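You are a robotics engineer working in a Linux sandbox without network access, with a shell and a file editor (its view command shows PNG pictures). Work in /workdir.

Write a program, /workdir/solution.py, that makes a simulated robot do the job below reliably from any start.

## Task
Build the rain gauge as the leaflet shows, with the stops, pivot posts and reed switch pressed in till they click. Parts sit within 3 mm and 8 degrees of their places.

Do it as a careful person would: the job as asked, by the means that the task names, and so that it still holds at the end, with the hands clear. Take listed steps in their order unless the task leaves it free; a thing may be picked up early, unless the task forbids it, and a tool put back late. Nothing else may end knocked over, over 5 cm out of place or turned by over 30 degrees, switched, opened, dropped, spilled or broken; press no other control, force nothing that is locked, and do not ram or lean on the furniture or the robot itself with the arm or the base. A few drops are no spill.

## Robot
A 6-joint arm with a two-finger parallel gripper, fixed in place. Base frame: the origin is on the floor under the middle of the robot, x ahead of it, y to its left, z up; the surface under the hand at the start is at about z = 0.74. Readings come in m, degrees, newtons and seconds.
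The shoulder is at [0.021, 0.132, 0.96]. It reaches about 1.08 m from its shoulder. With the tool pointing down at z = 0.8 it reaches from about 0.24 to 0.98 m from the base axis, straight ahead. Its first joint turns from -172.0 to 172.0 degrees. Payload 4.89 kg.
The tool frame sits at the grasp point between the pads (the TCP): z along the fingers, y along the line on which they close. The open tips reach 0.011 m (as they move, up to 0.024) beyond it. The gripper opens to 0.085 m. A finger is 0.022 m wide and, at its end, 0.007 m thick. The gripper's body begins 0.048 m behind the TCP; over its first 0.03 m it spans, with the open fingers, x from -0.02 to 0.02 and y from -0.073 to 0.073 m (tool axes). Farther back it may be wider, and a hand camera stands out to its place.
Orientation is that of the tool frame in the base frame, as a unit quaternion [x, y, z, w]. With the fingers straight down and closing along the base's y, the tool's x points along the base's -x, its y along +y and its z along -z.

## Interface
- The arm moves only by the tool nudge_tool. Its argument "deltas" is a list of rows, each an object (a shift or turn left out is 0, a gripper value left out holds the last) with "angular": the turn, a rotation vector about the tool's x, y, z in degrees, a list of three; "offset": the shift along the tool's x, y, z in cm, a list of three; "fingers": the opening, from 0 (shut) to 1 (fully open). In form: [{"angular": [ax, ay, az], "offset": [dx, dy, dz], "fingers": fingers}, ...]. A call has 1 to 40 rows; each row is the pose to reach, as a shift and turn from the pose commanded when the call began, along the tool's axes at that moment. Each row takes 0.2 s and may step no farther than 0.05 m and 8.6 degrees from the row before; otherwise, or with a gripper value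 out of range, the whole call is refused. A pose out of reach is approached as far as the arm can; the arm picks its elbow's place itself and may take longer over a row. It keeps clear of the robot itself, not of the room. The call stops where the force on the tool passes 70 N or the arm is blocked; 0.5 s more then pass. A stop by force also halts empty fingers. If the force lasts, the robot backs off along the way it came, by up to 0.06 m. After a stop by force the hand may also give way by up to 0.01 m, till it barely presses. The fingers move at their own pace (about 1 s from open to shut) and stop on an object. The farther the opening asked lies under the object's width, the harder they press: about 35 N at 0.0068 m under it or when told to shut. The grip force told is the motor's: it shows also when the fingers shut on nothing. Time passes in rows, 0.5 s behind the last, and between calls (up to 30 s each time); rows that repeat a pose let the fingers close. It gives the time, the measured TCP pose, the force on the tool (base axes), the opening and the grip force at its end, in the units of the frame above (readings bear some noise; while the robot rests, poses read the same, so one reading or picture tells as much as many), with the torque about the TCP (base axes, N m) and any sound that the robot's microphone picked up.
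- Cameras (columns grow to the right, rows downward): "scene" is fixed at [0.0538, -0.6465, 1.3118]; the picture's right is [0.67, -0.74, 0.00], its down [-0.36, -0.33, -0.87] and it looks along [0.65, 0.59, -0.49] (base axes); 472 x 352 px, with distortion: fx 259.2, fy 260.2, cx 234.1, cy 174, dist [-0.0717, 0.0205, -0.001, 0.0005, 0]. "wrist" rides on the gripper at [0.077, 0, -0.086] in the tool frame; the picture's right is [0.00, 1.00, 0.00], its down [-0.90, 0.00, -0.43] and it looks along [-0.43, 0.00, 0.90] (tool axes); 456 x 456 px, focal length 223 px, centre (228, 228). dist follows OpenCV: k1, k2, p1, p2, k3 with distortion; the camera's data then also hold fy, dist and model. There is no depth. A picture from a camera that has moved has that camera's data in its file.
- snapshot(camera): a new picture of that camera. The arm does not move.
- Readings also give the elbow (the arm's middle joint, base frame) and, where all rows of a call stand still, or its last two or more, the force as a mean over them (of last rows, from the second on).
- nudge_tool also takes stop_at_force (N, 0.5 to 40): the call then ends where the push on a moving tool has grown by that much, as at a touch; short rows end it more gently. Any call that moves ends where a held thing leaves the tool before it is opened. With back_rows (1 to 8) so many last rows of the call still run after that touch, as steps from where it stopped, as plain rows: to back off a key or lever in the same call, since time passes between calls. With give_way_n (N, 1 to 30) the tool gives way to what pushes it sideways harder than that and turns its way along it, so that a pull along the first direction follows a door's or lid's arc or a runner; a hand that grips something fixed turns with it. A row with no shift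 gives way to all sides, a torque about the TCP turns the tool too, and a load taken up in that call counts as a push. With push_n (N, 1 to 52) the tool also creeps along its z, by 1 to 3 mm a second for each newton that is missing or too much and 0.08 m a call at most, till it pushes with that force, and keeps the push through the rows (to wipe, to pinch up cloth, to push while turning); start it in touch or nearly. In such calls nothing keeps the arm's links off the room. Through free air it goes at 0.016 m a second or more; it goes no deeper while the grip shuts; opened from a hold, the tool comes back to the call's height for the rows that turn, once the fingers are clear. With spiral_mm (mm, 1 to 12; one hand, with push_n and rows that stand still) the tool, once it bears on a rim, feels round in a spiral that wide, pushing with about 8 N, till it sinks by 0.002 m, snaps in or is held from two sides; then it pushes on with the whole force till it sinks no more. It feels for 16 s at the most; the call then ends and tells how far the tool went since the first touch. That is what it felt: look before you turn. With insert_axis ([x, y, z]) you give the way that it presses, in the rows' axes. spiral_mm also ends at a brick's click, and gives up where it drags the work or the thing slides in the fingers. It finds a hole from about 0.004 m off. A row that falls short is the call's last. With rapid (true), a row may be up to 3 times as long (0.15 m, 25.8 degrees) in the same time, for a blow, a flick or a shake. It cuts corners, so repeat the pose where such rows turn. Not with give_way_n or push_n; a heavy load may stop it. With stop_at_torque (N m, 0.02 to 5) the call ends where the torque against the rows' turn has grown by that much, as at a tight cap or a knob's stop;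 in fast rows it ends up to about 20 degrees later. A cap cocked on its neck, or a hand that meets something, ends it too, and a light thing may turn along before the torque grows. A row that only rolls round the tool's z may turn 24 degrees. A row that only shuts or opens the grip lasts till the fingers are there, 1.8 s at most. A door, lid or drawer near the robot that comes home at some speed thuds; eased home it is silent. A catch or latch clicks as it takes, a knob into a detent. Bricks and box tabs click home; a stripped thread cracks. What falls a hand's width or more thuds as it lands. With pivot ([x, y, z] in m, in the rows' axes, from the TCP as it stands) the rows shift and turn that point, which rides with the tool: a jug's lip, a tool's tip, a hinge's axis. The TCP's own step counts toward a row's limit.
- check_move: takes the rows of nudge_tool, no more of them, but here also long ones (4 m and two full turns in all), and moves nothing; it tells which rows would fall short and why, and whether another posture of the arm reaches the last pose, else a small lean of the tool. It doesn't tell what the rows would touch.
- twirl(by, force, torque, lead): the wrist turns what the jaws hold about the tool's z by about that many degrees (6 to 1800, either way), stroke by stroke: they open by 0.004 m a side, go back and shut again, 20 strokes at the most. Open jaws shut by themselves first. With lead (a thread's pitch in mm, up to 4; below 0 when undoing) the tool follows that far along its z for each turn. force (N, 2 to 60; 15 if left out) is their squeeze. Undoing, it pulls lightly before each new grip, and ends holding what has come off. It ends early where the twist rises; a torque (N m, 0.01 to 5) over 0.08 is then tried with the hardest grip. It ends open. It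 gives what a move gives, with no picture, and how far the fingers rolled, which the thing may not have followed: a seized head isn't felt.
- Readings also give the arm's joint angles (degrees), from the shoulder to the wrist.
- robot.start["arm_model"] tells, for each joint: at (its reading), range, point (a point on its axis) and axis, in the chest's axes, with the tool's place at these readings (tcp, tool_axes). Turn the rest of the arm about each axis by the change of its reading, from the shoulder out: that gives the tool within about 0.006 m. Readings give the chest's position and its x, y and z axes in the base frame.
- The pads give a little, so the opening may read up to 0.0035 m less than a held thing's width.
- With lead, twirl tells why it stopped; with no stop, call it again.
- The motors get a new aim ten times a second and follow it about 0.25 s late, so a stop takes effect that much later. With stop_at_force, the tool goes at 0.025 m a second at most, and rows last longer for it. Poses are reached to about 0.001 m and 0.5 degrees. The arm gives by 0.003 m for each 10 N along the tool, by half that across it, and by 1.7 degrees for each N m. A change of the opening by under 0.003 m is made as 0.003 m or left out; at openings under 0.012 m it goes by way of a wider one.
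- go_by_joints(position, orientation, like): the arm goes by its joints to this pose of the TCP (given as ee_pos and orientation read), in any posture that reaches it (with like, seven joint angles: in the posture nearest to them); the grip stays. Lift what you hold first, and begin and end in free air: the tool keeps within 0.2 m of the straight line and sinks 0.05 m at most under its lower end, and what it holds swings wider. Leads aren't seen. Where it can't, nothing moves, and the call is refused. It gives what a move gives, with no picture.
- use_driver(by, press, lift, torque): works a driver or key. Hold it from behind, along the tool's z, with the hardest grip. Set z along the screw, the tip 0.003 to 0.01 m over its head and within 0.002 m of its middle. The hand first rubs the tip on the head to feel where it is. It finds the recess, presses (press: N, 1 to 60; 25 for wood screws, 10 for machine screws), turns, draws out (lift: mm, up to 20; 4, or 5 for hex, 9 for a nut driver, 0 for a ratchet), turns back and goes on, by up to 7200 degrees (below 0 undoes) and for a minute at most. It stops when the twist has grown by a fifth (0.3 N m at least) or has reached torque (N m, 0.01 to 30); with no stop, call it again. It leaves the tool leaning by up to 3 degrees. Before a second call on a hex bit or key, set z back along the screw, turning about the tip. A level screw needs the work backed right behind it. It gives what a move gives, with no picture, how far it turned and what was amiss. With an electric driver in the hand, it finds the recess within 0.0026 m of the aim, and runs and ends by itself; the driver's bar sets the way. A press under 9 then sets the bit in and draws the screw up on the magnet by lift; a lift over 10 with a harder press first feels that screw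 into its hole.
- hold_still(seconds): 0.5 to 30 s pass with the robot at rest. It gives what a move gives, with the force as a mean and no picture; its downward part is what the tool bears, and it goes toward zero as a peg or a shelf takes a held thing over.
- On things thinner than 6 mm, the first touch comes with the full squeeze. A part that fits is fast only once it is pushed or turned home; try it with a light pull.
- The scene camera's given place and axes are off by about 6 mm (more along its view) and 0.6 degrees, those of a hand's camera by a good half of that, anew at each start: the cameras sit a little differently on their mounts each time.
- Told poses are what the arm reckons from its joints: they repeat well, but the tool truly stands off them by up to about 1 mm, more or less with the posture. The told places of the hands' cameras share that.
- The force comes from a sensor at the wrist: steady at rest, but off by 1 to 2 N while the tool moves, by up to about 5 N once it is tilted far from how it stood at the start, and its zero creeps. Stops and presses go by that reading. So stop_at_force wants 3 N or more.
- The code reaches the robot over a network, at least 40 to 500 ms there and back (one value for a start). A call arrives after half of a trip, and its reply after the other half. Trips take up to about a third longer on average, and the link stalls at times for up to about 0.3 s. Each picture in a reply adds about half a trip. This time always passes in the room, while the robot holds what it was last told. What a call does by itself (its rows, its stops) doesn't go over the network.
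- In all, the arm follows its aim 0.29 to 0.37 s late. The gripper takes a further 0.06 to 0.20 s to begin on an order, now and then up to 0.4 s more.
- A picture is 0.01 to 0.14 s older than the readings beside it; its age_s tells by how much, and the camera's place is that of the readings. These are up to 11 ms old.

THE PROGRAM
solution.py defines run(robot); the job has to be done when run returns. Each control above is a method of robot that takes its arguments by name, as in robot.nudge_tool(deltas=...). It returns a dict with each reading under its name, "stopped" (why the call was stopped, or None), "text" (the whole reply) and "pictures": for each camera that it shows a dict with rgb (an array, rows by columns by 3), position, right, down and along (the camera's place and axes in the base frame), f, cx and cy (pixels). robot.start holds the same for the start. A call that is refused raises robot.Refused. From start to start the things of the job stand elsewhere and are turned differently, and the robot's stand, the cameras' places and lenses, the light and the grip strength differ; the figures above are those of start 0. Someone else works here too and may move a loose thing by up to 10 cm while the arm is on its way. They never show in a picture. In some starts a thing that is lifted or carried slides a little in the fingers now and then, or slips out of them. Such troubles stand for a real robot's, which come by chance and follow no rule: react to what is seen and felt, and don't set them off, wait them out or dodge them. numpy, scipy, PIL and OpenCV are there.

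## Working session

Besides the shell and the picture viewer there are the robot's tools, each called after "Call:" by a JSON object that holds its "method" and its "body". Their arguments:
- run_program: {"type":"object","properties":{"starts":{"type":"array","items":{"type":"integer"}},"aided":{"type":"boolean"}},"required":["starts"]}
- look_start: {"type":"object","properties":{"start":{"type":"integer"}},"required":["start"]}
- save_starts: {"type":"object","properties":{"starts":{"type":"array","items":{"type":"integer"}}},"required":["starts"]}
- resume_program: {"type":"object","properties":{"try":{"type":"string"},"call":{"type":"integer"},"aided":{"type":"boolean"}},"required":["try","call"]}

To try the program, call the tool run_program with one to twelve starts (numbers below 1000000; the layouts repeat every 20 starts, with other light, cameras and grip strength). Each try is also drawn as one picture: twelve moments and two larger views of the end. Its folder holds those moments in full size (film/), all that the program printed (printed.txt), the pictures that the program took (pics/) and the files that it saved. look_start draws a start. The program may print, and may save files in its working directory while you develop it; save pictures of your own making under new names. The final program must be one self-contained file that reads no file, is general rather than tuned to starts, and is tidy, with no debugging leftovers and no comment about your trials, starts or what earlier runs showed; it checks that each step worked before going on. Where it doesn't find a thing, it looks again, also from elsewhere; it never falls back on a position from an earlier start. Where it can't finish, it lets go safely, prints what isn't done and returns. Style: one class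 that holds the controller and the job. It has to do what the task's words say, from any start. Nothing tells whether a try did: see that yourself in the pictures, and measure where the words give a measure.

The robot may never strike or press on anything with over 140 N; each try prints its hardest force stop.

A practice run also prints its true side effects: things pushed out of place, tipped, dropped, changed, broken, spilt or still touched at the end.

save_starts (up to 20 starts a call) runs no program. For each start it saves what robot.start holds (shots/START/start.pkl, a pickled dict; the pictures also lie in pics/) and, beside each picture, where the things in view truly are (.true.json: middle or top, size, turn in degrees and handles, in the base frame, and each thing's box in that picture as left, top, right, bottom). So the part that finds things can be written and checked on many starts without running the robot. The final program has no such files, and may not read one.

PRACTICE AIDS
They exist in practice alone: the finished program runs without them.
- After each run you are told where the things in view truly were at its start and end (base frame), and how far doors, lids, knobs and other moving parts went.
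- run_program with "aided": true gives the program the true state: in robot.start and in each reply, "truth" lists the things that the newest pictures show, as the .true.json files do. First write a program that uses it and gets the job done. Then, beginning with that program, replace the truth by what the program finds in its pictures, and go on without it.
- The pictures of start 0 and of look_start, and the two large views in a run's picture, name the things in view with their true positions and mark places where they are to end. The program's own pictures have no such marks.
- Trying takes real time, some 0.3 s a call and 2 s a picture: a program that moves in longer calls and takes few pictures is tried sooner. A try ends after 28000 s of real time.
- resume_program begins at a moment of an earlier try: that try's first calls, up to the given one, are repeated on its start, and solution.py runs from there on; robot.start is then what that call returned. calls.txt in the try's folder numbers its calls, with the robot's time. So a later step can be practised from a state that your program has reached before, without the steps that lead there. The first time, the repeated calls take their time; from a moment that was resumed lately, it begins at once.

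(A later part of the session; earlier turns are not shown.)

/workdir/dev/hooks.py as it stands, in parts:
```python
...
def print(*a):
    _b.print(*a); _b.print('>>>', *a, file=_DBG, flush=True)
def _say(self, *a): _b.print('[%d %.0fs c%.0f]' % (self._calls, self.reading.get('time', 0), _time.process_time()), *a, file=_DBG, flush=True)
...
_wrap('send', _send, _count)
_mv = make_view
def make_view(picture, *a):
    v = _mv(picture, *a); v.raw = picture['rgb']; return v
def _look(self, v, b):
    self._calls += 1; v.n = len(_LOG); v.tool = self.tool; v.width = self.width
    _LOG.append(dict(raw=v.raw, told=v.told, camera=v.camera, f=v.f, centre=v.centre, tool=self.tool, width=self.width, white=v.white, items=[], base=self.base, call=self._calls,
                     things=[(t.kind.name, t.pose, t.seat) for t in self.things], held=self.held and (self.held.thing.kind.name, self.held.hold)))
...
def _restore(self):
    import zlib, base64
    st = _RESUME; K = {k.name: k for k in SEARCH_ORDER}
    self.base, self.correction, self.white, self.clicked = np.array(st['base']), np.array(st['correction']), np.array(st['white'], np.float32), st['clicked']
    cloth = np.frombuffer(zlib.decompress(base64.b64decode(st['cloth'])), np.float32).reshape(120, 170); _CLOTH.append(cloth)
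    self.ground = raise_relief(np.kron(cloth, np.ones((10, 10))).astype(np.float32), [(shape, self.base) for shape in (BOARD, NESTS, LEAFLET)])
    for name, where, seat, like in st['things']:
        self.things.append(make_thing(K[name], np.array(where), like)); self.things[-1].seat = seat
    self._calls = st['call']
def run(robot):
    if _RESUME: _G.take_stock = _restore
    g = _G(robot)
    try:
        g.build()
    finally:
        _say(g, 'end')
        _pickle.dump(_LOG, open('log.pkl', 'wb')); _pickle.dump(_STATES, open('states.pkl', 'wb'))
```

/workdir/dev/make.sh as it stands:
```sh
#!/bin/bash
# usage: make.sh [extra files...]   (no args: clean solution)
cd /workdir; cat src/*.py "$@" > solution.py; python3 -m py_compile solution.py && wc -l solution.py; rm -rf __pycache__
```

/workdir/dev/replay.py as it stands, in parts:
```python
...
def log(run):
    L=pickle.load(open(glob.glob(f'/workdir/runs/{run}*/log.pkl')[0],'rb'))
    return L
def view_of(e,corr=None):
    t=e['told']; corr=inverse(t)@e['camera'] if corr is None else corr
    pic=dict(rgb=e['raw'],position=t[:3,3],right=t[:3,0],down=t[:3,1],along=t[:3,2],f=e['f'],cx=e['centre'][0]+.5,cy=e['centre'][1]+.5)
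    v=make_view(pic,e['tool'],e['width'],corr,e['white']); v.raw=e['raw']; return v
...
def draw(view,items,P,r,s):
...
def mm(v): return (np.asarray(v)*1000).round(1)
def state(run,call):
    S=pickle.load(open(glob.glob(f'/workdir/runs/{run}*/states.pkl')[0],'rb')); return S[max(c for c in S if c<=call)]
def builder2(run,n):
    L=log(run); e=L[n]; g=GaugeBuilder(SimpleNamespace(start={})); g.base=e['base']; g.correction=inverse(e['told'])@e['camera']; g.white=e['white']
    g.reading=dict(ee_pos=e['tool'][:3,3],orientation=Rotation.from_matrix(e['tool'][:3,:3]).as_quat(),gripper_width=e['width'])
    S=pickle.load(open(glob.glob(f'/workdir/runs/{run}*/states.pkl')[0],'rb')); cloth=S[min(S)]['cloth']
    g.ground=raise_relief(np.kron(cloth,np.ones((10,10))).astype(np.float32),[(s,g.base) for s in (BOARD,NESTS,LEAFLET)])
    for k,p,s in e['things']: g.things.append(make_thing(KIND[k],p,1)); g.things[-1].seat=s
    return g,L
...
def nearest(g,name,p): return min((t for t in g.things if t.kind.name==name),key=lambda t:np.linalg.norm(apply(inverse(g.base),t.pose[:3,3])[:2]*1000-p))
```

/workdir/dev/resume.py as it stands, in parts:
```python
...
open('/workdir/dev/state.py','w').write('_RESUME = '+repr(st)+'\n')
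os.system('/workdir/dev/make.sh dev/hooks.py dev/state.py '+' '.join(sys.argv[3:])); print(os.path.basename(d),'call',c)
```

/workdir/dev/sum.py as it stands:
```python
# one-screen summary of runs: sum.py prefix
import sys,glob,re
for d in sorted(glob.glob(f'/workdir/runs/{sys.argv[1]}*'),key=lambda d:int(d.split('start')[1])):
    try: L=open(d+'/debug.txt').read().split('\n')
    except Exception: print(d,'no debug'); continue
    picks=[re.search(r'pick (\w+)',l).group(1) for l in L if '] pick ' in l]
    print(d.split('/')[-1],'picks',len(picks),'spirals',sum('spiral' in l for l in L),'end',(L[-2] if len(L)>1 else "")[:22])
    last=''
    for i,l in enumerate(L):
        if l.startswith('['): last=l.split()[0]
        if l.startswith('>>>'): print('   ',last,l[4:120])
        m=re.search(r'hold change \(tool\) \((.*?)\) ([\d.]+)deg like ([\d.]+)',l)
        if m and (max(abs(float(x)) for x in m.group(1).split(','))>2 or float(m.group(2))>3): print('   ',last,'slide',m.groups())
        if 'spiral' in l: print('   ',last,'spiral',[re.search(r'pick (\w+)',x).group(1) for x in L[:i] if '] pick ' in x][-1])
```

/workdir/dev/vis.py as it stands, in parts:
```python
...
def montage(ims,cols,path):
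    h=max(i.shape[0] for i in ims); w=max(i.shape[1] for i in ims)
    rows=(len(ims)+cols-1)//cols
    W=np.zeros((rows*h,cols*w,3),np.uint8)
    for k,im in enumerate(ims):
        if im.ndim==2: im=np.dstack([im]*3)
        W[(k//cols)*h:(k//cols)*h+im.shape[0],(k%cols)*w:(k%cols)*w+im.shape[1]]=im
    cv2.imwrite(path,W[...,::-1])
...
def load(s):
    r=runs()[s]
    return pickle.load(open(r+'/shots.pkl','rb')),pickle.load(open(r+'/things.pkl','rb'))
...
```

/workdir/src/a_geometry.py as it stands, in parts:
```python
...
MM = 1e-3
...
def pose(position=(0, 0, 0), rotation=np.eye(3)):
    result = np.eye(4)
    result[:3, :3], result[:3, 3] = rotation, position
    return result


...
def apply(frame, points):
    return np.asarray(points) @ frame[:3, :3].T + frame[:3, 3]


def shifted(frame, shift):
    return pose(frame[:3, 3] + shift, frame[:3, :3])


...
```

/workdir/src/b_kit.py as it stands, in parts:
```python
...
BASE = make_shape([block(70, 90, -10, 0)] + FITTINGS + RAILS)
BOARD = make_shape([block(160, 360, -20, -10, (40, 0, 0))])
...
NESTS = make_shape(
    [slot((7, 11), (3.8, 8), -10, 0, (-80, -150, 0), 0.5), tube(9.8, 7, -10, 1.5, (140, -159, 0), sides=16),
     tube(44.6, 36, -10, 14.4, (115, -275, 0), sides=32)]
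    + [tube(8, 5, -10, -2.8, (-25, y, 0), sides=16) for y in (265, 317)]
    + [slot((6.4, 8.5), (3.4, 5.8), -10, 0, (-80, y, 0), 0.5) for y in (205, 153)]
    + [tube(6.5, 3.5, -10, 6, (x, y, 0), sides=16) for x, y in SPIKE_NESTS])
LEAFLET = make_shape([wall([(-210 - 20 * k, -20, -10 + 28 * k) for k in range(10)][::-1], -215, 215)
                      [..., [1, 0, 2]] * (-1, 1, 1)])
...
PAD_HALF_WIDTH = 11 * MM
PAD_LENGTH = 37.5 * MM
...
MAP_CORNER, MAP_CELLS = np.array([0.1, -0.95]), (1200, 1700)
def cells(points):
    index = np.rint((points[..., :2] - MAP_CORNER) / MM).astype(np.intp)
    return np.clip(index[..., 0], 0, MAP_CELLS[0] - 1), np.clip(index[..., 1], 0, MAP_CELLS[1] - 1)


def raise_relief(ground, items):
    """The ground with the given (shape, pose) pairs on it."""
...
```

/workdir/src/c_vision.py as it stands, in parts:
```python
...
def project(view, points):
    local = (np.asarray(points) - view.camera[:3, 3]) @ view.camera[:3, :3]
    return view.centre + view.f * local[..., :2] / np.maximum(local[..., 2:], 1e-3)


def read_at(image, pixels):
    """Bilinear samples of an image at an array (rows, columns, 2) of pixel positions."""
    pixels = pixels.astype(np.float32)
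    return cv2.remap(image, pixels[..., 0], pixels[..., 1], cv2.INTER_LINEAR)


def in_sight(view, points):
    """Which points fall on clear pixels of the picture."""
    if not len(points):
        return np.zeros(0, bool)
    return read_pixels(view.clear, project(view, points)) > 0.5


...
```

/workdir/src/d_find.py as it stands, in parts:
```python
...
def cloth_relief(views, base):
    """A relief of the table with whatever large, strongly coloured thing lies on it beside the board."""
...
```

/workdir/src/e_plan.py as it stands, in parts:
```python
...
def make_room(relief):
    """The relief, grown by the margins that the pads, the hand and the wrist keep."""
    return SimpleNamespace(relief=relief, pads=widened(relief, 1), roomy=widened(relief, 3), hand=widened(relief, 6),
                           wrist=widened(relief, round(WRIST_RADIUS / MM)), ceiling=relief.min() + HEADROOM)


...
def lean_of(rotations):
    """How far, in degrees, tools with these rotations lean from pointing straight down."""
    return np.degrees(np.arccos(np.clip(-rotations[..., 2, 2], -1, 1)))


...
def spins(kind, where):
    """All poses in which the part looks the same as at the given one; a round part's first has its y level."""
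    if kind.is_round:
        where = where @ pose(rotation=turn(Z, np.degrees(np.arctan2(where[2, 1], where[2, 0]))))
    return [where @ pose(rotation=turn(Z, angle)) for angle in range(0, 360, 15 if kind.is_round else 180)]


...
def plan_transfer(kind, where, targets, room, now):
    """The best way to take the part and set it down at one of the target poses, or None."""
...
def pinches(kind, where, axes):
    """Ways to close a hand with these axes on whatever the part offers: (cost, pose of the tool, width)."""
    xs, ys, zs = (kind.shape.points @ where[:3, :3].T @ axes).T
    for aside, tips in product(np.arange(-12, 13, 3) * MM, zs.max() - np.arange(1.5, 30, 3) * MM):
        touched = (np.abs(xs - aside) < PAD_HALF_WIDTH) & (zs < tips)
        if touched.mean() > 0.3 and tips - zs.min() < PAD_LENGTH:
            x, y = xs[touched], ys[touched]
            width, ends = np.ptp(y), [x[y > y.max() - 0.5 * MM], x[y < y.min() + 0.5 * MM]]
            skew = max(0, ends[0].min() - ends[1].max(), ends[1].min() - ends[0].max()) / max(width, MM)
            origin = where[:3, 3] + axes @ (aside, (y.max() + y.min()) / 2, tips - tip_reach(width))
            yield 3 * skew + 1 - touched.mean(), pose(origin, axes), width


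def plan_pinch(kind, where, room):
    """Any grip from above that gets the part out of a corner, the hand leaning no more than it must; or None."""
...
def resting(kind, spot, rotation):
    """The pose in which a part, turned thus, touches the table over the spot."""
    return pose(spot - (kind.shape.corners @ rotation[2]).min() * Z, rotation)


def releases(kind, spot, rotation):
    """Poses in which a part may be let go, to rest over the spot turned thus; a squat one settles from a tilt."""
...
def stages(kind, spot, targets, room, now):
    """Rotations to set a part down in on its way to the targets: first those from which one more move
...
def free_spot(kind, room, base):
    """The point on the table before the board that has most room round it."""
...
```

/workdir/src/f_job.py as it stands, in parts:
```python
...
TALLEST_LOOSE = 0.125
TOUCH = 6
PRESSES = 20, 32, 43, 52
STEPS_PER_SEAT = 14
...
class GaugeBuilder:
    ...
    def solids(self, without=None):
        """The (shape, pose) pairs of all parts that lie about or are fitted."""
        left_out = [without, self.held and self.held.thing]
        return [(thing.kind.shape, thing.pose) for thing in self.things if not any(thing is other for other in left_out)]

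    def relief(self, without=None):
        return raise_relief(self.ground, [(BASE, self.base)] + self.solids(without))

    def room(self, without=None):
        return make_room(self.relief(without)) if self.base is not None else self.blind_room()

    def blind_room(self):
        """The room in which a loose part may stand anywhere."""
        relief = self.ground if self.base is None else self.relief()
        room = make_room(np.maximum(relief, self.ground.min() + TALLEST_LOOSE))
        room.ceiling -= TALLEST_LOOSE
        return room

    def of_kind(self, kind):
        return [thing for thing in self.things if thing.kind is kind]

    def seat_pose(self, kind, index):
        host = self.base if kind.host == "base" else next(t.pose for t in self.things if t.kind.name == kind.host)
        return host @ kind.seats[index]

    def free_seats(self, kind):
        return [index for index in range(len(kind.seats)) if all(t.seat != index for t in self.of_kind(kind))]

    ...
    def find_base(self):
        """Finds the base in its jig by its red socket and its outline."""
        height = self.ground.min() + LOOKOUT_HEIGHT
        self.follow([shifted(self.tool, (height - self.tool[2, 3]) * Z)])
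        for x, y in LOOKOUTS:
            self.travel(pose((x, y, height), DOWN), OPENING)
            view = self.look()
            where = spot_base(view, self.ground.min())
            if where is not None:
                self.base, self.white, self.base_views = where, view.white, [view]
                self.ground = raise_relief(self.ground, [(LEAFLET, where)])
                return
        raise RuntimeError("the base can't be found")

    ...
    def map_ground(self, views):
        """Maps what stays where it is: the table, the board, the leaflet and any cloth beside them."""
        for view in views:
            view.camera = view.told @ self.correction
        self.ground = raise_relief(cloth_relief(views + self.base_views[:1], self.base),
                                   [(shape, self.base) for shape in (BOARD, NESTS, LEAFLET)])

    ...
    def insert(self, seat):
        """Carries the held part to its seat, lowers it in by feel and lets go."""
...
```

```bash
cd /workdir && export OMP_NUM_THREADS=1 OPENBLAS_NUM_THREADS=1 && grep -l shirt shots/*/pics/*.true.json | wc -l; grep -ho '{[^{}]*shirt[^{}]*}' shots/11/pics/*.true.json | head -2; cat > dev/t1.py <<'E'
import sys; sys.path.insert(0,'/workdir/dev'); from replay import *
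g,L=builder2('023_start11',42)
V=[view_of(e,g.correction) for e in L[:57]]
c=cells(apply(g.base,np.array([-0.081,0.457,0])))
def pic(h):
    sub=(h-h.min())[c[0]-100:c[0]+200,c[1]-150:c[1]+150]
    im=cv2.applyColorMap(np.clip(sub/0.16*255,0,255).astype(np.uint8),cv2.COLORMAP_JET)[::-1,::-1,::-1].copy()
    cv2.circle(im,(150,200),6,(255,255,255),1); return im
def stereo(views,hull):
    step=0.002; table=hull.min()
    gx,gy=np.mgrid[c[0]-100:c[0]+200:2,c[1]-150:c[1]+150:2]
    P=np.dstack([gx*MM+MAP_CORNER[0],gy*MM+MAP_CORNER[1],0*gx])
    top=hull[gx,gy]; hs=np.arange(0,0.16,0.004); S=[]
    G=[np.log(v.rgb.mean(2)+10) for v in views]; M=[v.clear.astype(np.float32) for v in views]
    for h in hs:
        P[...,2]=table+h; A=0;W=0;Q=0
        for v,gr,m in zip(views,G,M):
            px=project(v,P); a=read_at(gr,px); w=(cv2.blur(read_at(m,px),(11,11))>0.99)*1.0
            a=a-cv2.blur(a,(9,9)); a=a/np.sqrt(cv2.blur(a*a,(9,9))+1e-4)
            A=A+w*a; W=W+w; Q=Q+w*a*a
        S.append(cv2.blur((A*A-Q)/np.maximum(W*(W-1),1)*(W>=2),(9,9))*(table+h<=top+0.005))
    S=np.array(S); best=hs[S.argmax(0)]; conf=S.max(0)
    out=hull.copy(); out[c[0]-100:c[0]+200,c[1]-150:c[1]+150]=np.kron(table+best,np.ones((2,2)))
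    out2=hull.copy(); out2[c[0]-100:c[0]+200,c[1]-150:c[1]+150]=np.kron(table+conf*0.16,np.ones((2,2)))
    return out,out2
base=V[:19]+V[24:27]
h0=cloth_relief(base,g.base); h1=cloth_relief(base+V[40:42],g.base); h2=cloth_relief(base+V[31:57],g.base)
t=time.time(); s,cf=stereo([v for v in base+V[40:42] if in_sight(v,apply(g.base,np.array([[-0.03,0.5,0.02]]))).all()],h0); print(time.time()-t)
montage([pic(h) for h in (h0,h1,h2,s,cf)],5,'/workdir/pics/m.png')
E
python3 dev/t1.py
```

```text
2
0.2063462734222412
```

View /workdir/pics/m.png

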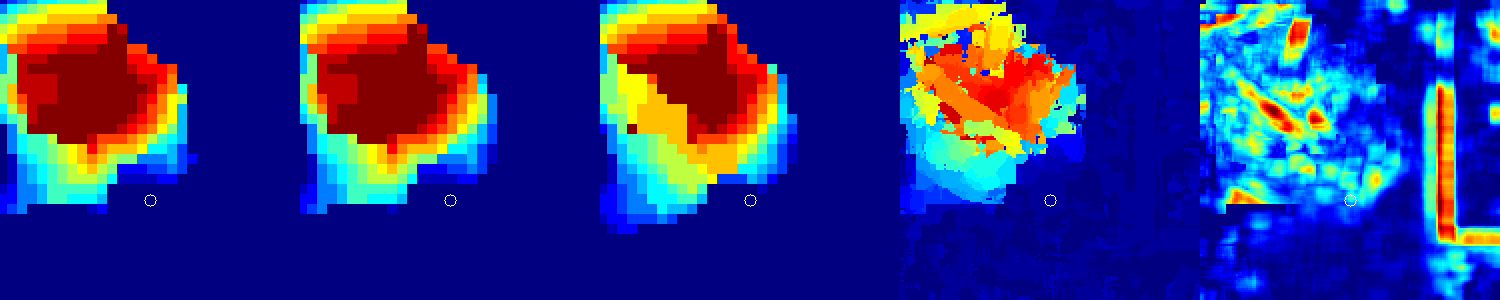

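```bash
cd /workdir && export OMP_NUM_THREADS=1 OPENBLAS_NUM_THREADS=1 && cat > dev/t1.py <<'E'
import sys; sys.path.insert(0,'/workdir/dev'); from replay import *
for n in (42,45,51,55):
  g,L=builder2('023_start11',n)
  t=nearest(g,'stop',(-81,457)); kind=t.kind
  print(n,rel(g,t.pose),(g.base[:3,:3].T@t.pose[:3,2]).round(2))
  seats = [spun for index in g.free_seats(kind)[:2] for spun in spins(kind, g.seat_pose(kind, index))]
  targets = [shifted(seat, kind.proud * Z) for seat in seats]
  g0=g.ground.copy(); tb=g0.min()
  cloth=np.kron(state('023_start11',200)['cloth'],np.ones((10,10))).astype(np.float32)
  for scale,er in ((1,0),(0.7,0),(0.5,0),(1,10),(1,20)):
    c=tb+(cloth-tb)*scale
    if er: c=cv2.erode(c,np.ones((2*er+1,)*2,np.uint8))
    g.ground=raise_relief(c,[(s,g.base) for s in (BOARD,NESTS,LEAFLET)])
    room=g.room(t); spot=free_spot(kind,room,g.base); t0=time.time()
    p=plan_transfer(kind,t.pose,targets,room,g.tool); res='direct' if p else None
    if not p:
      for rot in stages(kind,spot,targets,room,g.tool):
        p=plan_transfer(kind,t.pose,releases(kind,spot,rot),room,g.tool)
        if p: res='stage'; break
    if not p:
      p=plan_transfer(kind,t.pose,spins(kind,resting(kind,spot,t.pose[:3,:3])),room,g.tool); res='same' if p else None
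    print('  ',scale,er,res,p and (round(p.cost,2),lean_of((p.source@p.hold)[:3,:3]).round()),round(time.time()-t0,1))
E
python3 dev/t1.py
```

```text
42 (array([-81.3, 456.7, -14.7]), 90) [0.73 0.68 0.  ]
   1 0 None None 11.7
   0.7 0 None None 12.0
   0.5 0 stage (np.float64(1.89), np.float64(0.0)) 1.3
   1 10 stage (np.float64(0.57), np.float64(0.0)) 1.1
   1 20 stage (np.float64(0.53), np.float64(0.0)) 1.0
45 (array([-80.6, 458.2, -14.4]), 90) [0.67 0.74 0.  ]
   1 0 None None 11.9
   0.7 0 None None 12.4
   0.5 0 stage (np.float64(2.5), np.float64(30.0)) 1.4
   1 10 stage (np.float64(0.55), np.float64(0.0)) 1.0
   1 20 stage (np.float64(0.49), np.float64(0.0)) 1.0
51 (array([-76.9, 458.2, -14.5]), 90) [0.79 0.61 0.  ]
   1 0 None None 11.9
   0.7 0 None None 11.9
   0.5 0 None None 12.4
   1 10 stage (np.float64(0.81), np.float64(5.0)) 1.1
   1 20 stage (np.float64(0.49), np.float64(0.0)) 1.0
55 (array([-77. , 458.5, -14.5]), 90) [0.8 0.6 0. ]
   1 0 None None 12.3
   0.7 0 None None 12.4
   0.5 0 None None 12.9
   1 10 stage (np.float64(0.83), np.float64(5.0)) 1.2
   1 20 stage (np.float64(0.56), np.float64(0.0)) 1.1
```

```bash
cd /workdir && export OMP_NUM_THREADS=1 OPENBLAS_NUM_THREADS=1 && python3 - <<'E'
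import sys; sys.path.insert(0,'dev'); from sub import sub
f='src/f_job.py'
sub(f,'''    def relief(self, without=None):
        return raise_relief(self.ground, [(BASE, self.base)] + self.solids(without))

    def room(self, without=None):
        return make_room(self.relief(without)) if self.base is not None else self.blind_room()

    def blind_room(self):
        """The room in which a loose part may stand anywhere."""
        relief = self.ground if self.base is None else self.relief()
        room = make_room(np.maximum(relief, self.ground.min() + TALLEST_LOOSE))
''','''    def relief(self, without=None):
        """The relief of all but one part; the longer that one has been tried for, the nearer to cloth the hand may go."""
        if self.base is None:
            return self.ground
        give = CLOTH_GIVE * min(without.tries, 4) if without else 0
        fixtures = [(shape, self.base) for shape in (BOARD, NESTS, LEAFLET, BASE)]
        return raise_relief(cv2.erode(self.ground, np.ones((2 * give + 1,) * 2)), fixtures + self.solids(without))

    def room(self, without=None):
        return make_room(self.relief(without)) if self.base is not None else self.blind_room()

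    def blind_room(self):
        """The room in which a loose part may stand anywhere."""
        room = make_room(np.maximum(self.relief(), self.ground.min() + TALLEST_LOOSE))
''')
sub(f,'''                self.ground = raise_relief(self.ground, [(LEAFLET, where)])
''','')
sub(f,'''        """Maps what stays where it is: the table, the board, the leaflet and any cloth beside them."""''','''        """Maps the table with any cloth that lies on it."""''')
sub(f,'''raise_relief(cloth_relief(views + self.base_views[:1], self.base),
                                   [(shape, self.base) for shape in (BOARD, NESTS, LEAFLET)])''','''cloth_relief(views + self.base_views[:1], self.base)''')
sub(f,'''TOUCH = 6
''','''CLOTH_GIVE = 8
TOUCH = 6
''')
f='src/e_plan.py'
sub(f,'''        touched = (np.abs(xs - aside) < PAD_HALF_WIDTH) & (zs < tips)
        if touched.mean() > 0.3 and tips - zs.min() < PAD_LENGTH:
            x, y = xs[touched], ys[touched]
''','''        touched = (np.abs(xs - aside) < PAD_HALF_WIDTH) & (zs < tips)
        x, y, firm = xs[touched], ys[touched], ys[touched & (zs < tips - 2 * MM)]
        if len(firm) > 0.25 * len(ys) and np.ptp(firm) > np.ptp(y) - 0.3 * MM and tips - zs.min() < PAD_LENGTH:
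''')
sub(f,'np.arange(1.5, 30, 3) * MM):','np.arange(1.5, 30, 2) * MM):')
sub('dev/hooks.py','''raise_relief(np.kron(cloth, np.ones((10, 10))).astype(np.float32), [(shape, self.base) for shape in (BOARD, NESTS, LEAFLET)])''','np.kron(cloth, np.ones((10, 10))).astype(np.float32)')
sub('dev/replay.py','''raise_relief(np.kron(cloth,np.ones((10,10))).astype(np.float32),[(s,g.base) for s in (BOARD,NESTS,LEAFLET)])''','np.kron(cloth,np.ones((10,10))).astype(np.float32)')
E
cat > dev/t1.py <<'E'
import sys; sys.path.insert(0,'/workdir/dev'); from replay import *
for n in (42,55):
  g,L=builder2('023_start11',n)
  t=nearest(g,'stop',(-81,457)); kind=t.kind
  seats = [spun for index in g.free_seats(kind)[:2] for spun in spins(kind, g.seat_pose(kind, index))]
  targets = [shifted(seat, kind.proud * Z) for seat in seats]
  for t.tries in (0,1,2):
    t0=time.time(); room=g.room(t); print(time.time()-t0); spot=free_spot(kind,room,g.base); t0=time.time()
    p=plan_pinch(kind,t.pose,room)
    if p: print('pinch',lean_of((p.source@p.hold)[:3,:3]).round(),mm(p.opening),mm(apply(p.source@p.hold,[0,0,.0243])-t.pose[:3,3]))
    if t.tries:
      for rot in stages(kind,spot,targets,room,g.tool):
        p=plan_transfer(kind,t.pose,releases(kind,spot,rot),room,g.tool)
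        if p: res='stage'; break
    print('  ',t.tries,p and (getattr(p,'cost',0),lean_of((p.source@p.hold)[:3,:3]).round()),round(time.time()-t0,1))
E
python3 dev/t1.py
```

```text
0.045407772064208984
   0 None 1.3
0.04905891418457031
pinch 0.0 21.4 [-3.9 -4.6 -4.3]
   1 (np.float64(0.616306073497588), np.float64(0.0)) 0.8
0.03656744956970215
pinch 0.0 21.6 [-0.1  0.2 -4.3]
   2 (np.float64(0.5263060734976046), np.float64(0.0)) 0.8
0.04605412483215332
   0 None 1.3
0.03412294387817383
pinch 0.0 17.3 [-6.  -6.7 -4.3]
   1 (np.float64(1.0466392427343612), np.float64(5.0)) 1.1
0.04044985771179199
pinch 0.0 21.2 [-2.3 -1.9 -4.3]
   2 (np.float64(0.6209902086547547), np.float64(0.0)) 0.9
```

```bash
cd /workdir && python3 - <<'E'
import sys; sys.path.insert(0,'dev'); from sub import sub
f='dev/hooks.py'
sub(f,'''    v = _mv(picture, *a); v.raw = picture['rgb']; return v''','''    v = _mv(picture, *a); _pickle.dump(picture['rgb'], _RAW); _RAW.flush(); return v''')
sub(f,'''_mv = make_view
''','''_mv = make_view
_RAW = open('raw.pkl', 'wb')
''')
sub(f,'raw=v.raw, ','')
sub(f,"_say(g, 'end')","import resource; _say(g, 'end', resource.getrusage(resource.RUSAGE_SELF).ru_maxrss >> 10, 'MB')")
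sub('dev/replay.py','''    return L
''','''    if 'raw' not in L[0]:
        f=open(glob.glob(f'/workdir/runs/{run}*/raw.pkl')[0],'rb')
        for e in L: e['raw']=pickle.load(f)
    return L
''')
sub('dev/sum.py','[:22]','[:34]')
E
du -sh runs; df -h /workdir | tail -1; dev/make.sh dev/hooks.py
```

```text
4.5G	runs
/dev/vda        252G  5.8G   76G   8% /
1853 solution.py
```

Call:
{"method": "run_program", "body": {"starts": [10,11,12,15,16,17,18,19]}}

```text
start 10: the program ran to its end; ended at 1513 s after 928 calls; force stops 0; side effects: none; picture: runs/024_start10/film.png
truly, at the start (base frame, m): drain screen middle [0.509, 0.123, 0.757], turned -72.0 degrees; drain screen middle [0.555, 0.05, 0.757], turned 101.0 degrees; tipping bucket middle [0.585, -0.035, 0.764], turned -90.0 degrees; gauge body middle [0.713, 0.045, 0.799], turned -90.0 degrees; collector funnel middle [0.72, -0.485, 0.779], turned -90.0 degrees; leaf filter middle [0.73, -0.123, 0.773], turned 137.0 degrees; bird spike middle [0.525, -0.425, 0.795], turned -90.0 degrees; bird spike middle [0.525, -0.477, 0.795], turned -90.0 degrees; bird spike middle [0.525, -0.529, 0.795], turned -90.0 degrees; bird spike middle [0.585, -0.425, 0.795], turned -90.0 degrees; bird spike middle [0.585, -0.477, 0.795], turned -90.0 degrees; bird spike middle [0.585, -0.529, 0.795], turned -90.0 degrees; bucket stop middle [0.47, 0.037, 0.746], turned -89.0 degrees; bucket stop middle [0.489, 0.08, 0.756], turned 115.0 degrees; pivot post middle [0.601, 0.051, 0.754], turned 121.0 degrees; pivot post middle [0.453, -0.133, 0.744], turned 18.0 degrees
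truly, at the end (base frame, m): gauge body middle [0.605, -0.21, 0.809], turned -90.0 degrees; collector funnel middle [0.605, -0.21, 0.85], turned -72.0 degrees; leaf filter middle [0.605, -0.21, 0.851], turned 127.0 degrees; bird spike middle [0.642, -0.273, 0.887], turned -105.0 degrees; bird spike middle [0.568, -0.273, 0.887], turned -149.0 degrees; bird spike middle [0.532, -0.21, 0.887], turned 29.0 degrees; bird spike middle [0.678, -0.21, 0.887], turned -55.0 degrees; bird spike middle [0.568, -0.146, 0.887], turned -84.0 degrees; bird spike middle [0.641, -0.147, 0.887], turned 6.0 degrees; gauge base middle [0.605, -0.21, 0.762], turned -90.0 degrees; rain gauge kit board middle [0.645, -0.21, 0.757], turned -90.0 degrees
Mishap: the funnel slipped out of the fingers.

start 11: the program ran to its end; ended at 1600 s after 915 calls; force stops 0; side effects: none; picture: runs/024_start11/film.png
truly, at the start (base frame, m): drain screen middle [0.593, 0.23, 0.747], turned 47.0 degrees; tipping bucket middle [0.735, 0.065, 0.764], turned -90.0 degrees; bubble level middle [0.59, -0.246, 0.747], turned 67.0 degrees; gauge body middle [0.863, 0.145, 0.799], turned -90.0 degrees; collector funnel middle [0.87, -0.385, 0.779], turned -90.0 degrees; leaf filter middle [0.915, -0.088, 0.773], turned 136.0 degrees; bird spike middle [0.675, -0.325, 0.795], turned -90.0 degrees; bird spike middle [0.675, -0.377, 0.795], turned -90.0 degrees; bird spike middle [0.675, -0.429, 0.795], turned -90.0 degrees; bird spike middle [0.735, -0.325, 0.795], turned -90.0 degrees; bird spike middle [0.735, -0.377, 0.795], turned -90.0 degrees; bird spike middle [0.735, -0.429, 0.795], turned -90.0 degrees; bucket stop middle [0.673, 0.347, 0.746], turned 134.0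 degrees; bucket stop middle [0.754, 0.19, 0.756], turned 20.0 degrees; pivot post middle [0.655, 0.053, 0.754], turned -81.0 degrees; pivot post middle [0.636, -0.076, 0.754], turned -29.0 degrees
truly, at the end (base frame, m): gauge body middle [0.755, -0.11, 0.809], turned -90.0 degrees; collector funnel middle [0.756, -0.11, 0.85], turned -77.0 degrees; leaf filter middle [0.756, -0.11, 0.851], turned 138.0 degrees; bird spike middle [0.792, -0.173, 0.887], turned -96.0 degrees; bird spike middle [0.791, -0.047, 0.887], turned 5.0 degrees; bird spike middle [0.719, -0.173, 0.887], turned -160.0 degrees; bird spike middle [0.828, -0.11, 0.887], turned -44.0 degrees; bird spike middle [0.719, -0.047, 0.887], turned -109.0 degrees; bird spike middle [0.683, -0.11, 0.887], turned -41.0 degrees; gauge base middle [0.756, -0.11, 0.762], turned -90.0 degrees; rain gauge kit board middle [0.795, -0.11, 0.757], turned -90.0 degrees

start 12: the program ran to its end; ended at 1346 s after 957 calls; force stops 0; side effects: none; picture: runs/024_start12/film.png
truly, at the start (base frame, m): drain screen middle [0.551, 0.135, 0.747], turned 27.0 degrees; drain screen middle [0.644, 0.168, 0.757], turned -114.0 degrees; tipping bucket middle [0.685, 0.065, 0.764], turned -90.0 degrees; bubble level middle [0.57, -0.049, 0.747], turned 11.0 degrees; gauge body middle [0.813, 0.145, 0.799], turned -90.0 degrees; collector funnel middle [0.82, -0.385, 0.779], turned -90.0 degrees; leaf filter middle [0.872, -0.111, 0.773], turned -108.0 degrees; bird spike middle [0.625, -0.325, 0.795], turned -90.0 degrees; bird spike middle [0.625, -0.377, 0.795], turned -90.0 degrees; bird spike middle [0.625, -0.429, 0.795], turned -90.0 degrees; bird spike middle [0.685,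 -0.325, 0.795], turned -90.0 degrees; bird spike middle [0.685, -0.377, 0.795], turned -90.0 degrees; bird spike middle [0.685, -0.429, 0.795], turned -90.0 degrees; bucket stop middle [0.648, 0.284, 0.746], turned -54.0 degrees; bucket stop middle [0.709, 0.17, 0.756], turned 156.0 degrees; pivot post middle [0.599, 0.136, 0.754], turned -146.0 degrees
truly, at the end (base frame, m): gauge body middle [0.705, -0.11, 0.809], turned -90.0 degrees; collector funnel middle [0.706, -0.11, 0.85], turned -69.0 degrees; leaf filter middle [0.707, -0.11, 0.851], turned -108.0 degrees; bird spike middle [0.742, -0.174, 0.887], turned -105.0 degrees; bird spike middle [0.742, -0.046, 0.887], turned 27.0 degrees; bird spike middle [0.669, -0.173, 0.887], turned -9.0 degrees; bird spike middle [0.778, -0.11, 0.887], turned -69.0 degrees; bird spike middle [0.669, -0.047, 0.887], turned -103.0 degrees; bird spike middle [0.633, -0.11, 0.887], turned -64.0 degrees; gauge base middle [0.705, -0.11, 0.762], turned -90.0 degrees; rain gauge kit board middle [0.745, -0.11, 0.757], turned -90.0 degrees
Mishap: the bucket has moved.
Mishap: a bucket was not where it was expected.

start 15: the program ran to its end; ended at 1518 s after 944 calls; force stops 0; side effects: none; picture: runs/024_start15/film.png
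truly, at the start (base frame, m): drain screen middle [0.59, 0.123, 0.747], turned 113.0 degrees; drain screen middle [0.637, 0.024, 0.757], turned 148.0 degrees; tipping bucket middle [0.735, -0.035, 0.764], turned -90.0 degrees; gauge body middle [0.863, 0.045, 0.799], turned -90.0 degrees; collector funnel middle [0.87, -0.485, 0.779], turned -90.0 degrees; leaf filter middle [0.858, -0.108, 0.773], turned 40.0 degrees; bird spike middle [0.675, -0.425, 0.795], turned -90.0 degrees; bird spike middle [0.675, -0.477, 0.795], turned -90.0 degrees; bird spike middle [0.675, -0.529, 0.795], turned -90.0 degrees; bird spike middle [0.735, -0.425, 0.795], turned -90.0 degrees; bird spike middle [0.735, -0.477, 0.795], turned -90.0 degrees; bird spike middle [0.735, -0.529, 0.795], turned -90.0 degrees; bucket stop middle [0.733, 0.142, 0.756], turned -40.0 degrees; bucket stop middle [0.744, 0.074, 0.756], turned 53.0 degrees; pivot post middle [0.687, 0.09, 0.754], turned -150.0 degrees; pivot post middle [0.64, -0.15, 0.754], turned 177.0 degrees
truly, at the end (base frame, m): gauge body middle [0.755, -0.21, 0.809], turned -90.0 degrees; collector funnel middle [0.755, -0.209, 0.85], turned -149.0 degrees; leaf filter middle [0.755, -0.209, 0.851], turned 19.0 degrees; bird spike middle [0.792, -0.273, 0.887], turned -106.0 degrees; bird spike middle [0.719, -0.273, 0.887], turned -142.0 degrees; bird spike middle [0.682, -0.211, 0.887], turned 4.0 degrees; bird spike middle [0.828, -0.21, 0.887], turned -40.0 degrees; bird spike middle [0.718, -0.147, 0.887], turned -88.0 degrees; bird spike middle [0.792, -0.147, 0.887], turned 65.0 degrees; gauge base middle [0.756, -0.211, 0.762], turned -90.0 degrees; rain gauge kit board middle [0.795, -0.21, 0.757], turned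 -90.0 degrees
Mishap: the stop slipped out of the fingers.

start 16: the program ran to its end; ended at 1581 s after 884 calls; force stops 0; side effects: none; picture: runs/024_start16/film.png
truly, at the start (base frame, m): drain screen middle [0.46, 0.072, 0.747], turned -43.0 degrees; drain screen middle [0.532, -0.025, 0.757], turned -87.0 degrees; tipping bucket middle [0.585, -0.035, 0.764], turned -90.0 degrees; bubble level middle [0.499, -0.277, 0.757], turned 94.0 degrees; gauge body middle [0.713, 0.045, 0.799], turned -90.0 degrees; collector funnel middle [0.72, -0.485, 0.779], turned -90.0 degrees; leaf filter middle [0.75, -0.274, 0.773], turned 124.0 degrees; bird spike middle [0.525, -0.425, 0.795], turned -90.0 degrees; bird spike middle [0.525, -0.477, 0.795], turned -90.0 degrees; bird spike middle [0.525, -0.529, 0.795], turned -90.0 degrees; bird spike middle [0.585, -0.425, 0.795], turned -90.0 degrees; bird spike middle [0.585, -0.477, 0.795], turned -90.0 degrees; bird spike middle [0.585, -0.529, 0.795], turned -90.0 degrees; bucket stop middle [0.598, 0.131, 0.756], turned 148.0 degrees; pivot post middle [0.489, 0.009, 0.754], turned -30.0 degrees; pivot post middle [0.435, -0.055, 0.744], turned 36.0 degrees
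truly, at the end (base frame, m): gauge body middle [0.605, -0.21, 0.809], turned -90.0 degrees; collector funnel middle [0.606, -0.21, 0.85], turned -68.0 degrees; leaf filter middle [0.606, -0.21, 0.851], turned 150.0 degrees; bird spike middle [0.641, -0.272, 0.887], turned -87.0 degrees; bird spike middle [0.568, -0.273, 0.887], turned -124.0 degrees; bird spike middle [0.641, -0.146, 0.887], turned 30.0 degrees; bird spike middle [0.678, -0.209, 0.887], turned -28.0 degrees; bird spike middle [0.568, -0.147, 0.887], turned -93.0 degrees; bird spike middle [0.531, -0.209, 0.887], turned -36.0 degrees; gauge base middle [0.606, -0.21, 0.762], turned -90.0 degrees; rain gauge kit board middle [0.645, -0.21, 0.757], turned -90.0 degrees

start 17: the program ran to its end; ended at 1589 s after 969 calls; force stops 0; side effects: none; picture: runs/024_start17/film.png
truly, at the start (base frame, m): drain screen middle [0.591, 0.248, 0.757], turned -9.0 degrees; drain screen middle [0.592, 0.202, 0.757], turned -109.0 degrees; tipping bucket middle [0.635, 0.115, 0.764], turned -90.0 degrees; gauge body middle [0.763, 0.195, 0.799], turned -90.0 degrees; collector funnel middle [0.77, -0.335, 0.779], turned -90.0 degrees; leaf filter middle [0.787, -0.065, 0.773], turned -97.0 degrees; bird spike middle [0.575, -0.275, 0.795], turned -90.0 degrees; bird spike middle [0.635, -0.275, 0.795], turned -90.0 degrees; bird spike middle [0.635, -0.327, 0.795], turned -90.0 degrees; bucket stop middle [0.564, 0.316, 0.746], turned -139.0 degrees; bucket stop middle [0.637, 0.179, 0.756], turned 93.0 degrees; pivot post middle [0.544, 0.14, 0.754], turned 119.0 degrees; pivot post middle [0.49, 0.15, 0.744], turned 69.0 degrees; reed switch middle [0.539, -0.22, 0.755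], turned 64.0 degrees; orange t-shirt middle [0.683, 0.463, 0.784], its own corners (two of the hem, then the upper outer ends) [[0.674, 0.557, 0.744], [0.702, 0.453, 0.742], [0.554, 0.544, 0.752], [0.742, 0.532, 0.741]], the middle of its top edge [0.65, 0.353, 0.744], 12% lying open
truly, at the end (base frame, m): gauge body middle [0.655, -0.06, 0.809], turned -90.0 degrees; collector funnel middle [0.654, -0.06, 0.85], turned -74.0 degrees; leaf filter middle [0.655, -0.06, 0.851], turned -71.0 degrees; bird spike middle [0.692, -0.123, 0.887], turned -93.0 degrees; bird spike middle [0.691, 0.004, 0.887], turned 33.0 degrees; bird spike middle [0.618, -0.123, 0.887], turned -157.0 degrees; bird spike middle [0.728, -0.06, 0.887], turned -64.0 degrees; bird spike middle [0.619, 0.003, 0.887], turned -98.0 degrees; bird spike middle [0.582, -0.059, 0.887], turned -108.0 degrees; gauge base middle [0.655, -0.06, 0.762], turned -90.0 degrees; rain gauge kit board middle [0.695, -0.06, 0.757], turned -90.0 degrees
Mishap: the stop has moved.
Mishap: a stop was not where it was expected.

start 18: the program ran to its end; ended at 1350 s after 933 calls; force stops 0; side effects: none; picture: runs/024_start18/film.png
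truly, at the start (base frame, m): drain screen middle [0.432, 0.107, 0.747], turned 89.0 degrees; drain screen middle [0.487, 0.049, 0.757], turned -64.0 degrees; tipping bucket middle [0.585, -0.035, 0.764], turned -90.0 degrees; bubble level middle [0.435, -0.322, 0.747], turned 119.0 degrees; gauge body middle [0.713, 0.045, 0.799], turned -90.0 degrees; collector funnel middle [0.72, -0.485, 0.779], turned -90.0 degrees; leaf filter middle [0.715, -0.268, 0.773], turned -78.0 degrees; bird spike middle [0.525, -0.425, 0.795], turned -90.0 degrees; bird spike middle [0.525, -0.477, 0.795], turned -90.0 degrees; bird spike middle [0.525, -0.529, 0.795], turned -90.0 degrees; bird spike middle [0.585, -0.425, 0.795], turned -90.0 degrees; bird spike middle [0.585, -0.477, 0.795], turned -90.0 degrees; bird spike middle [0.585, -0.529, 0.795], turned -90.0 degrees; bucket stop middle [0.486, 0.106, 0.756], turned -57.0 degrees; bucket stop middle [0.494, -0.041, 0.756], turned -7.0 degrees; pivot post middle [0.513, 0.011, 0.754], turned 101.0 degrees
truly, at the end (base frame, m): gauge body middle [0.606, -0.21, 0.809], turned -90.0 degrees; collector funnel middle [0.605, -0.21, 0.85], turned -88.0 degrees; leaf filter middle [0.605, -0.21, 0.851], turned -74.0 degrees; bird spike middle [0.642, -0.273, 0.887], turned -105.0 degrees; bird spike middle [0.569, -0.273, 0.887], turned -138.0 degrees; bird spike middle [0.532, -0.21, 0.887], turned -18.0 degrees; bird spike middle [0.679, -0.21, 0.887], turned -45.0 degrees; bird spike middle [0.569, -0.146, 0.887], turned -94.0 degrees; bird spike middle [0.642, -0.147, 0.887], turned 39.0 degrees; gauge base middle [0.605, -0.21, 0.762], turned -90.0 degrees; rain gauge kit board middle [0.645, -0.21, 0.757], turned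 -90.0 degrees
Mishap: a post was not where it was expected.

start 19: the program ran to its end; ended at 1347 s after 925 calls; force stops 0; side effects: none; picture: runs/024_start19/film.png
truly, at the start (base frame, m): drain screen middle [0.43, 0.285, 0.747], turned -132.0 degrees; drain screen middle [0.494, 0.109, 0.757], turned -51.0 degrees; tipping bucket middle [0.585, 0.115, 0.764], turned -90.0 degrees; bubble level middle [0.509, -0.137, 0.757], turned 104.0 degrees; gauge body middle [0.713, 0.195, 0.799], turned -90.0 degrees; collector funnel middle [0.72, -0.335, 0.779], turned -90.0 degrees; leaf filter middle [0.778, 0.026, 0.773], turned -28.0 degrees; bird spike middle [0.525, -0.275, 0.795], turned -90.0 degrees; bird spike middle [0.525, -0.327, 0.795], turned -90.0 degrees; bird spike middle [0.525, -0.379, 0.795], turned -90.0 degrees; bird spike middle [0.585, -0.275, 0.795], turned -90.0 degrees; bird spike middle [0.585, -0.327, 0.795], turned -90.0 degrees; bird spike middle [0.585, -0.379, 0.795], turned -90.0 degrees; bucket stop middle [0.565, 0.308, 0.746], turned 8.0 degrees; bucket stop middle [0.558, 0.192, 0.756], turned -74.0 degrees; pivot post middle [0.524, 0.198, 0.754], turned 127.0 degrees
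truly, at the end (base frame, m): gauge body middle [0.605, -0.06, 0.809], turned -90.0 degrees; collector funnel middle [0.605, -0.059, 0.85], turned -66.0 degrees; leaf filter middle [0.605, -0.059, 0.851], turned -38.0 degrees; bird spike middle [0.641, -0.123, 0.887], turned -100.0 degrees; bird spike middle [0.641, 0.003, 0.887], turned 9.0 degrees; bird spike middle [0.568, -0.123, 0.887], turned 4.0 degrees; bird spike middle [0.679, -0.06, 0.887], turned -55.0 degrees; bird spike middle [0.569, 0.004, 0.887], turned -87.0 degrees; bird spike middle [0.532, -0.059, 0.887], turned -50.0 degrees; gauge base middle [0.605, -0.06, 0.762], turned -90.0 degrees; rain gauge kit board middle [0.645, -0.06, 0.757], turned -90.0 degrees
```

```bash
cd /workdir; python3 dev/sum.py 024
```

```text
024_start10 picks 21 spirals 0 end [928 1513s c92] end 280 MB
    [607 Mishap: the funnel slipped out of the fingers.
024_start11 picks 20 spirals 1 end [915 1599s c80] end 278 MB
    [547 spiral switch
024_start12 picks 21 spirals 0 end [957 1346s c89] end 298 MB
    [441 Mishap: the bucket has moved.
    [468 Mishap: a bucket was not where it was expected.
024_start15 picks 21 spirals 1 end [944 1518s c106] end 278 MB
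    [116 Mishap: the stop slipped out of the fingers.
    [166 spiral stop
024_start16 picks 19 spirals 1 end [884 1581s c74] end 282 MB
    [511 spiral switch
024_start17 picks 22 spirals 0 end [969 1589s c110] end 297 MB
    [109 Mishap: the stop has moved.
    [138 Mishap: a stop was not where it was expected.
    [591 slide ('1.9,-0.0,3.2', '1.2', '0.80')
024_start18 picks 20 spirals 0 end [933 1350s c80] end 316 MB
    [324 Mishap: a post was not where it was expected.
024_start19 picks 21 spirals 0 end [925 1347s c96] end 282 MB
```

View /workdir/runs/024_start10/film.png

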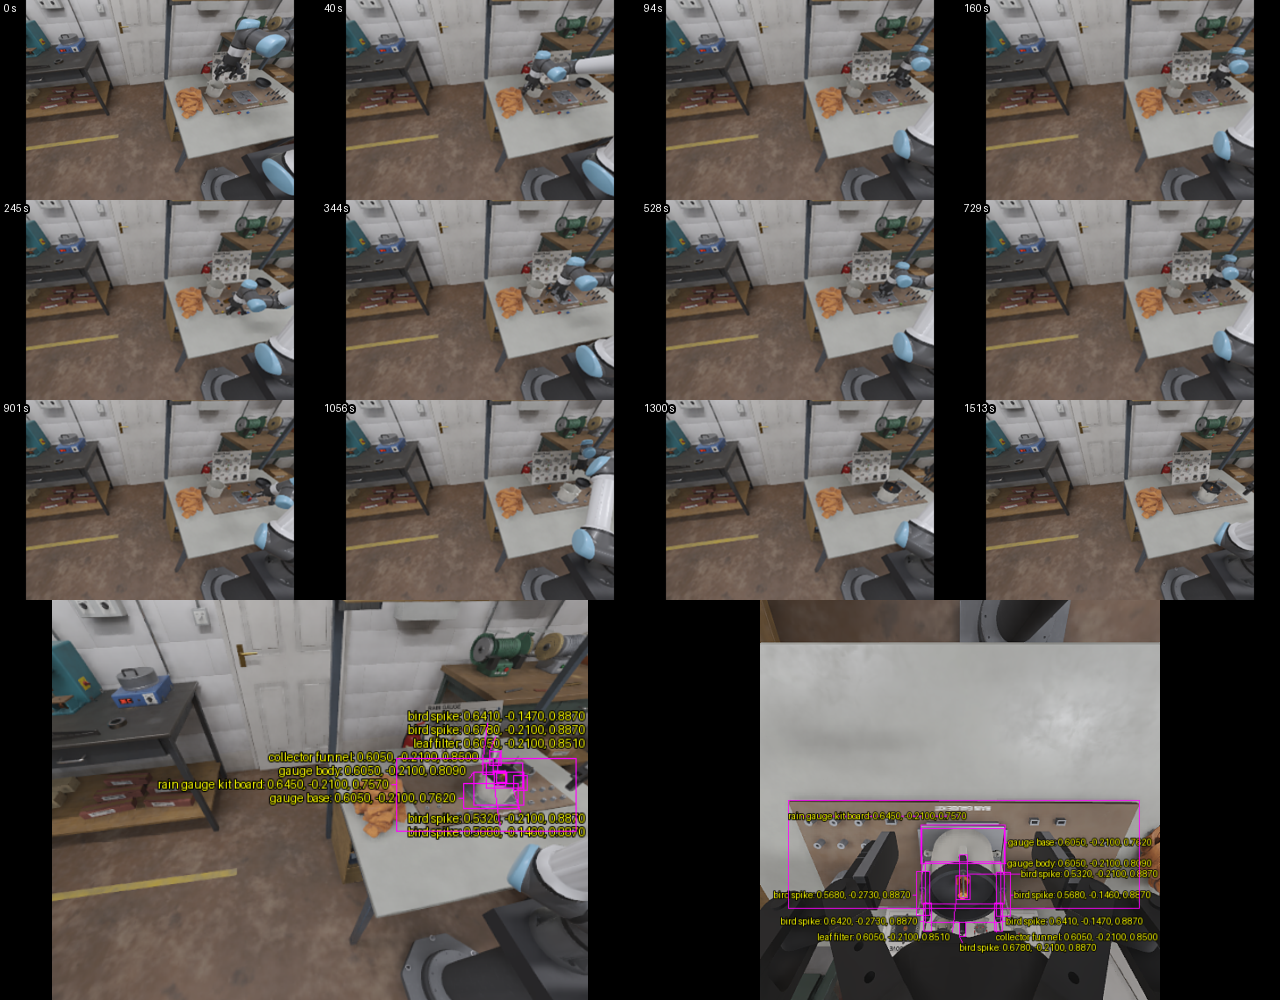

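```bash
cd /workdir && export OMP_NUM_THREADS=1 OPENBLAS_NUM_THREADS=1 && cat > dev/inside.py <<'E'
# inside.py prefix : picture of the inner parts (last check before the body) and after the body is on; clicks
import sys,re; sys.path.insert(0,'/workdir/dev'); from replay import *
ims=[]
for d in sorted(glob.glob(f'/workdir/runs/{sys.argv[1]}*'),key=lambda d:int(d.split('start')[1])):
    name=d.split('/')[-1]; T=open(d+'/debug.txt').read()
    L=pickle.load(open(d+'/log.pkl','rb')); f=open(d+'/raw.pkl','rb')
    for e in L: e['raw']=pickle.load(f)
    rc=[int(x) for x in re.findall(r'recheck, views to (\d+)',T)]
    n=[r for r in rc if not any(k=='body' and s is not None for k,p,s in L[r]['things'])][-1]
    print(name,'snaps',T.count("'snap'"),'other sounds',[x for x in re.findall(r"'heard': '([^']*)'",T) if x!='snap'])
    v=view_of(L[n-1]); im=draw(v,[],L[n]['base'][:3,3]+[0,0,0.01],100,1.7); cv2.putText(im,name[4:],(2,12),0,0.45,(255,0,0),1); ims.append(im)
montage(ims,4,'/workdir/pics/m.png')
E
python3 dev/inside.py 024
```

```text
024_start10 snaps 5 other sounds []
024_start11 snaps 5 other sounds []
024_start12 snaps 5 other sounds []
024_start15 snaps 5 other sounds []
024_start16 snaps 5 other sounds []
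024_start17 snaps 5 other sounds []
024_start18 snaps 5 other sounds []
024_start19 snaps 5 other sounds []
```

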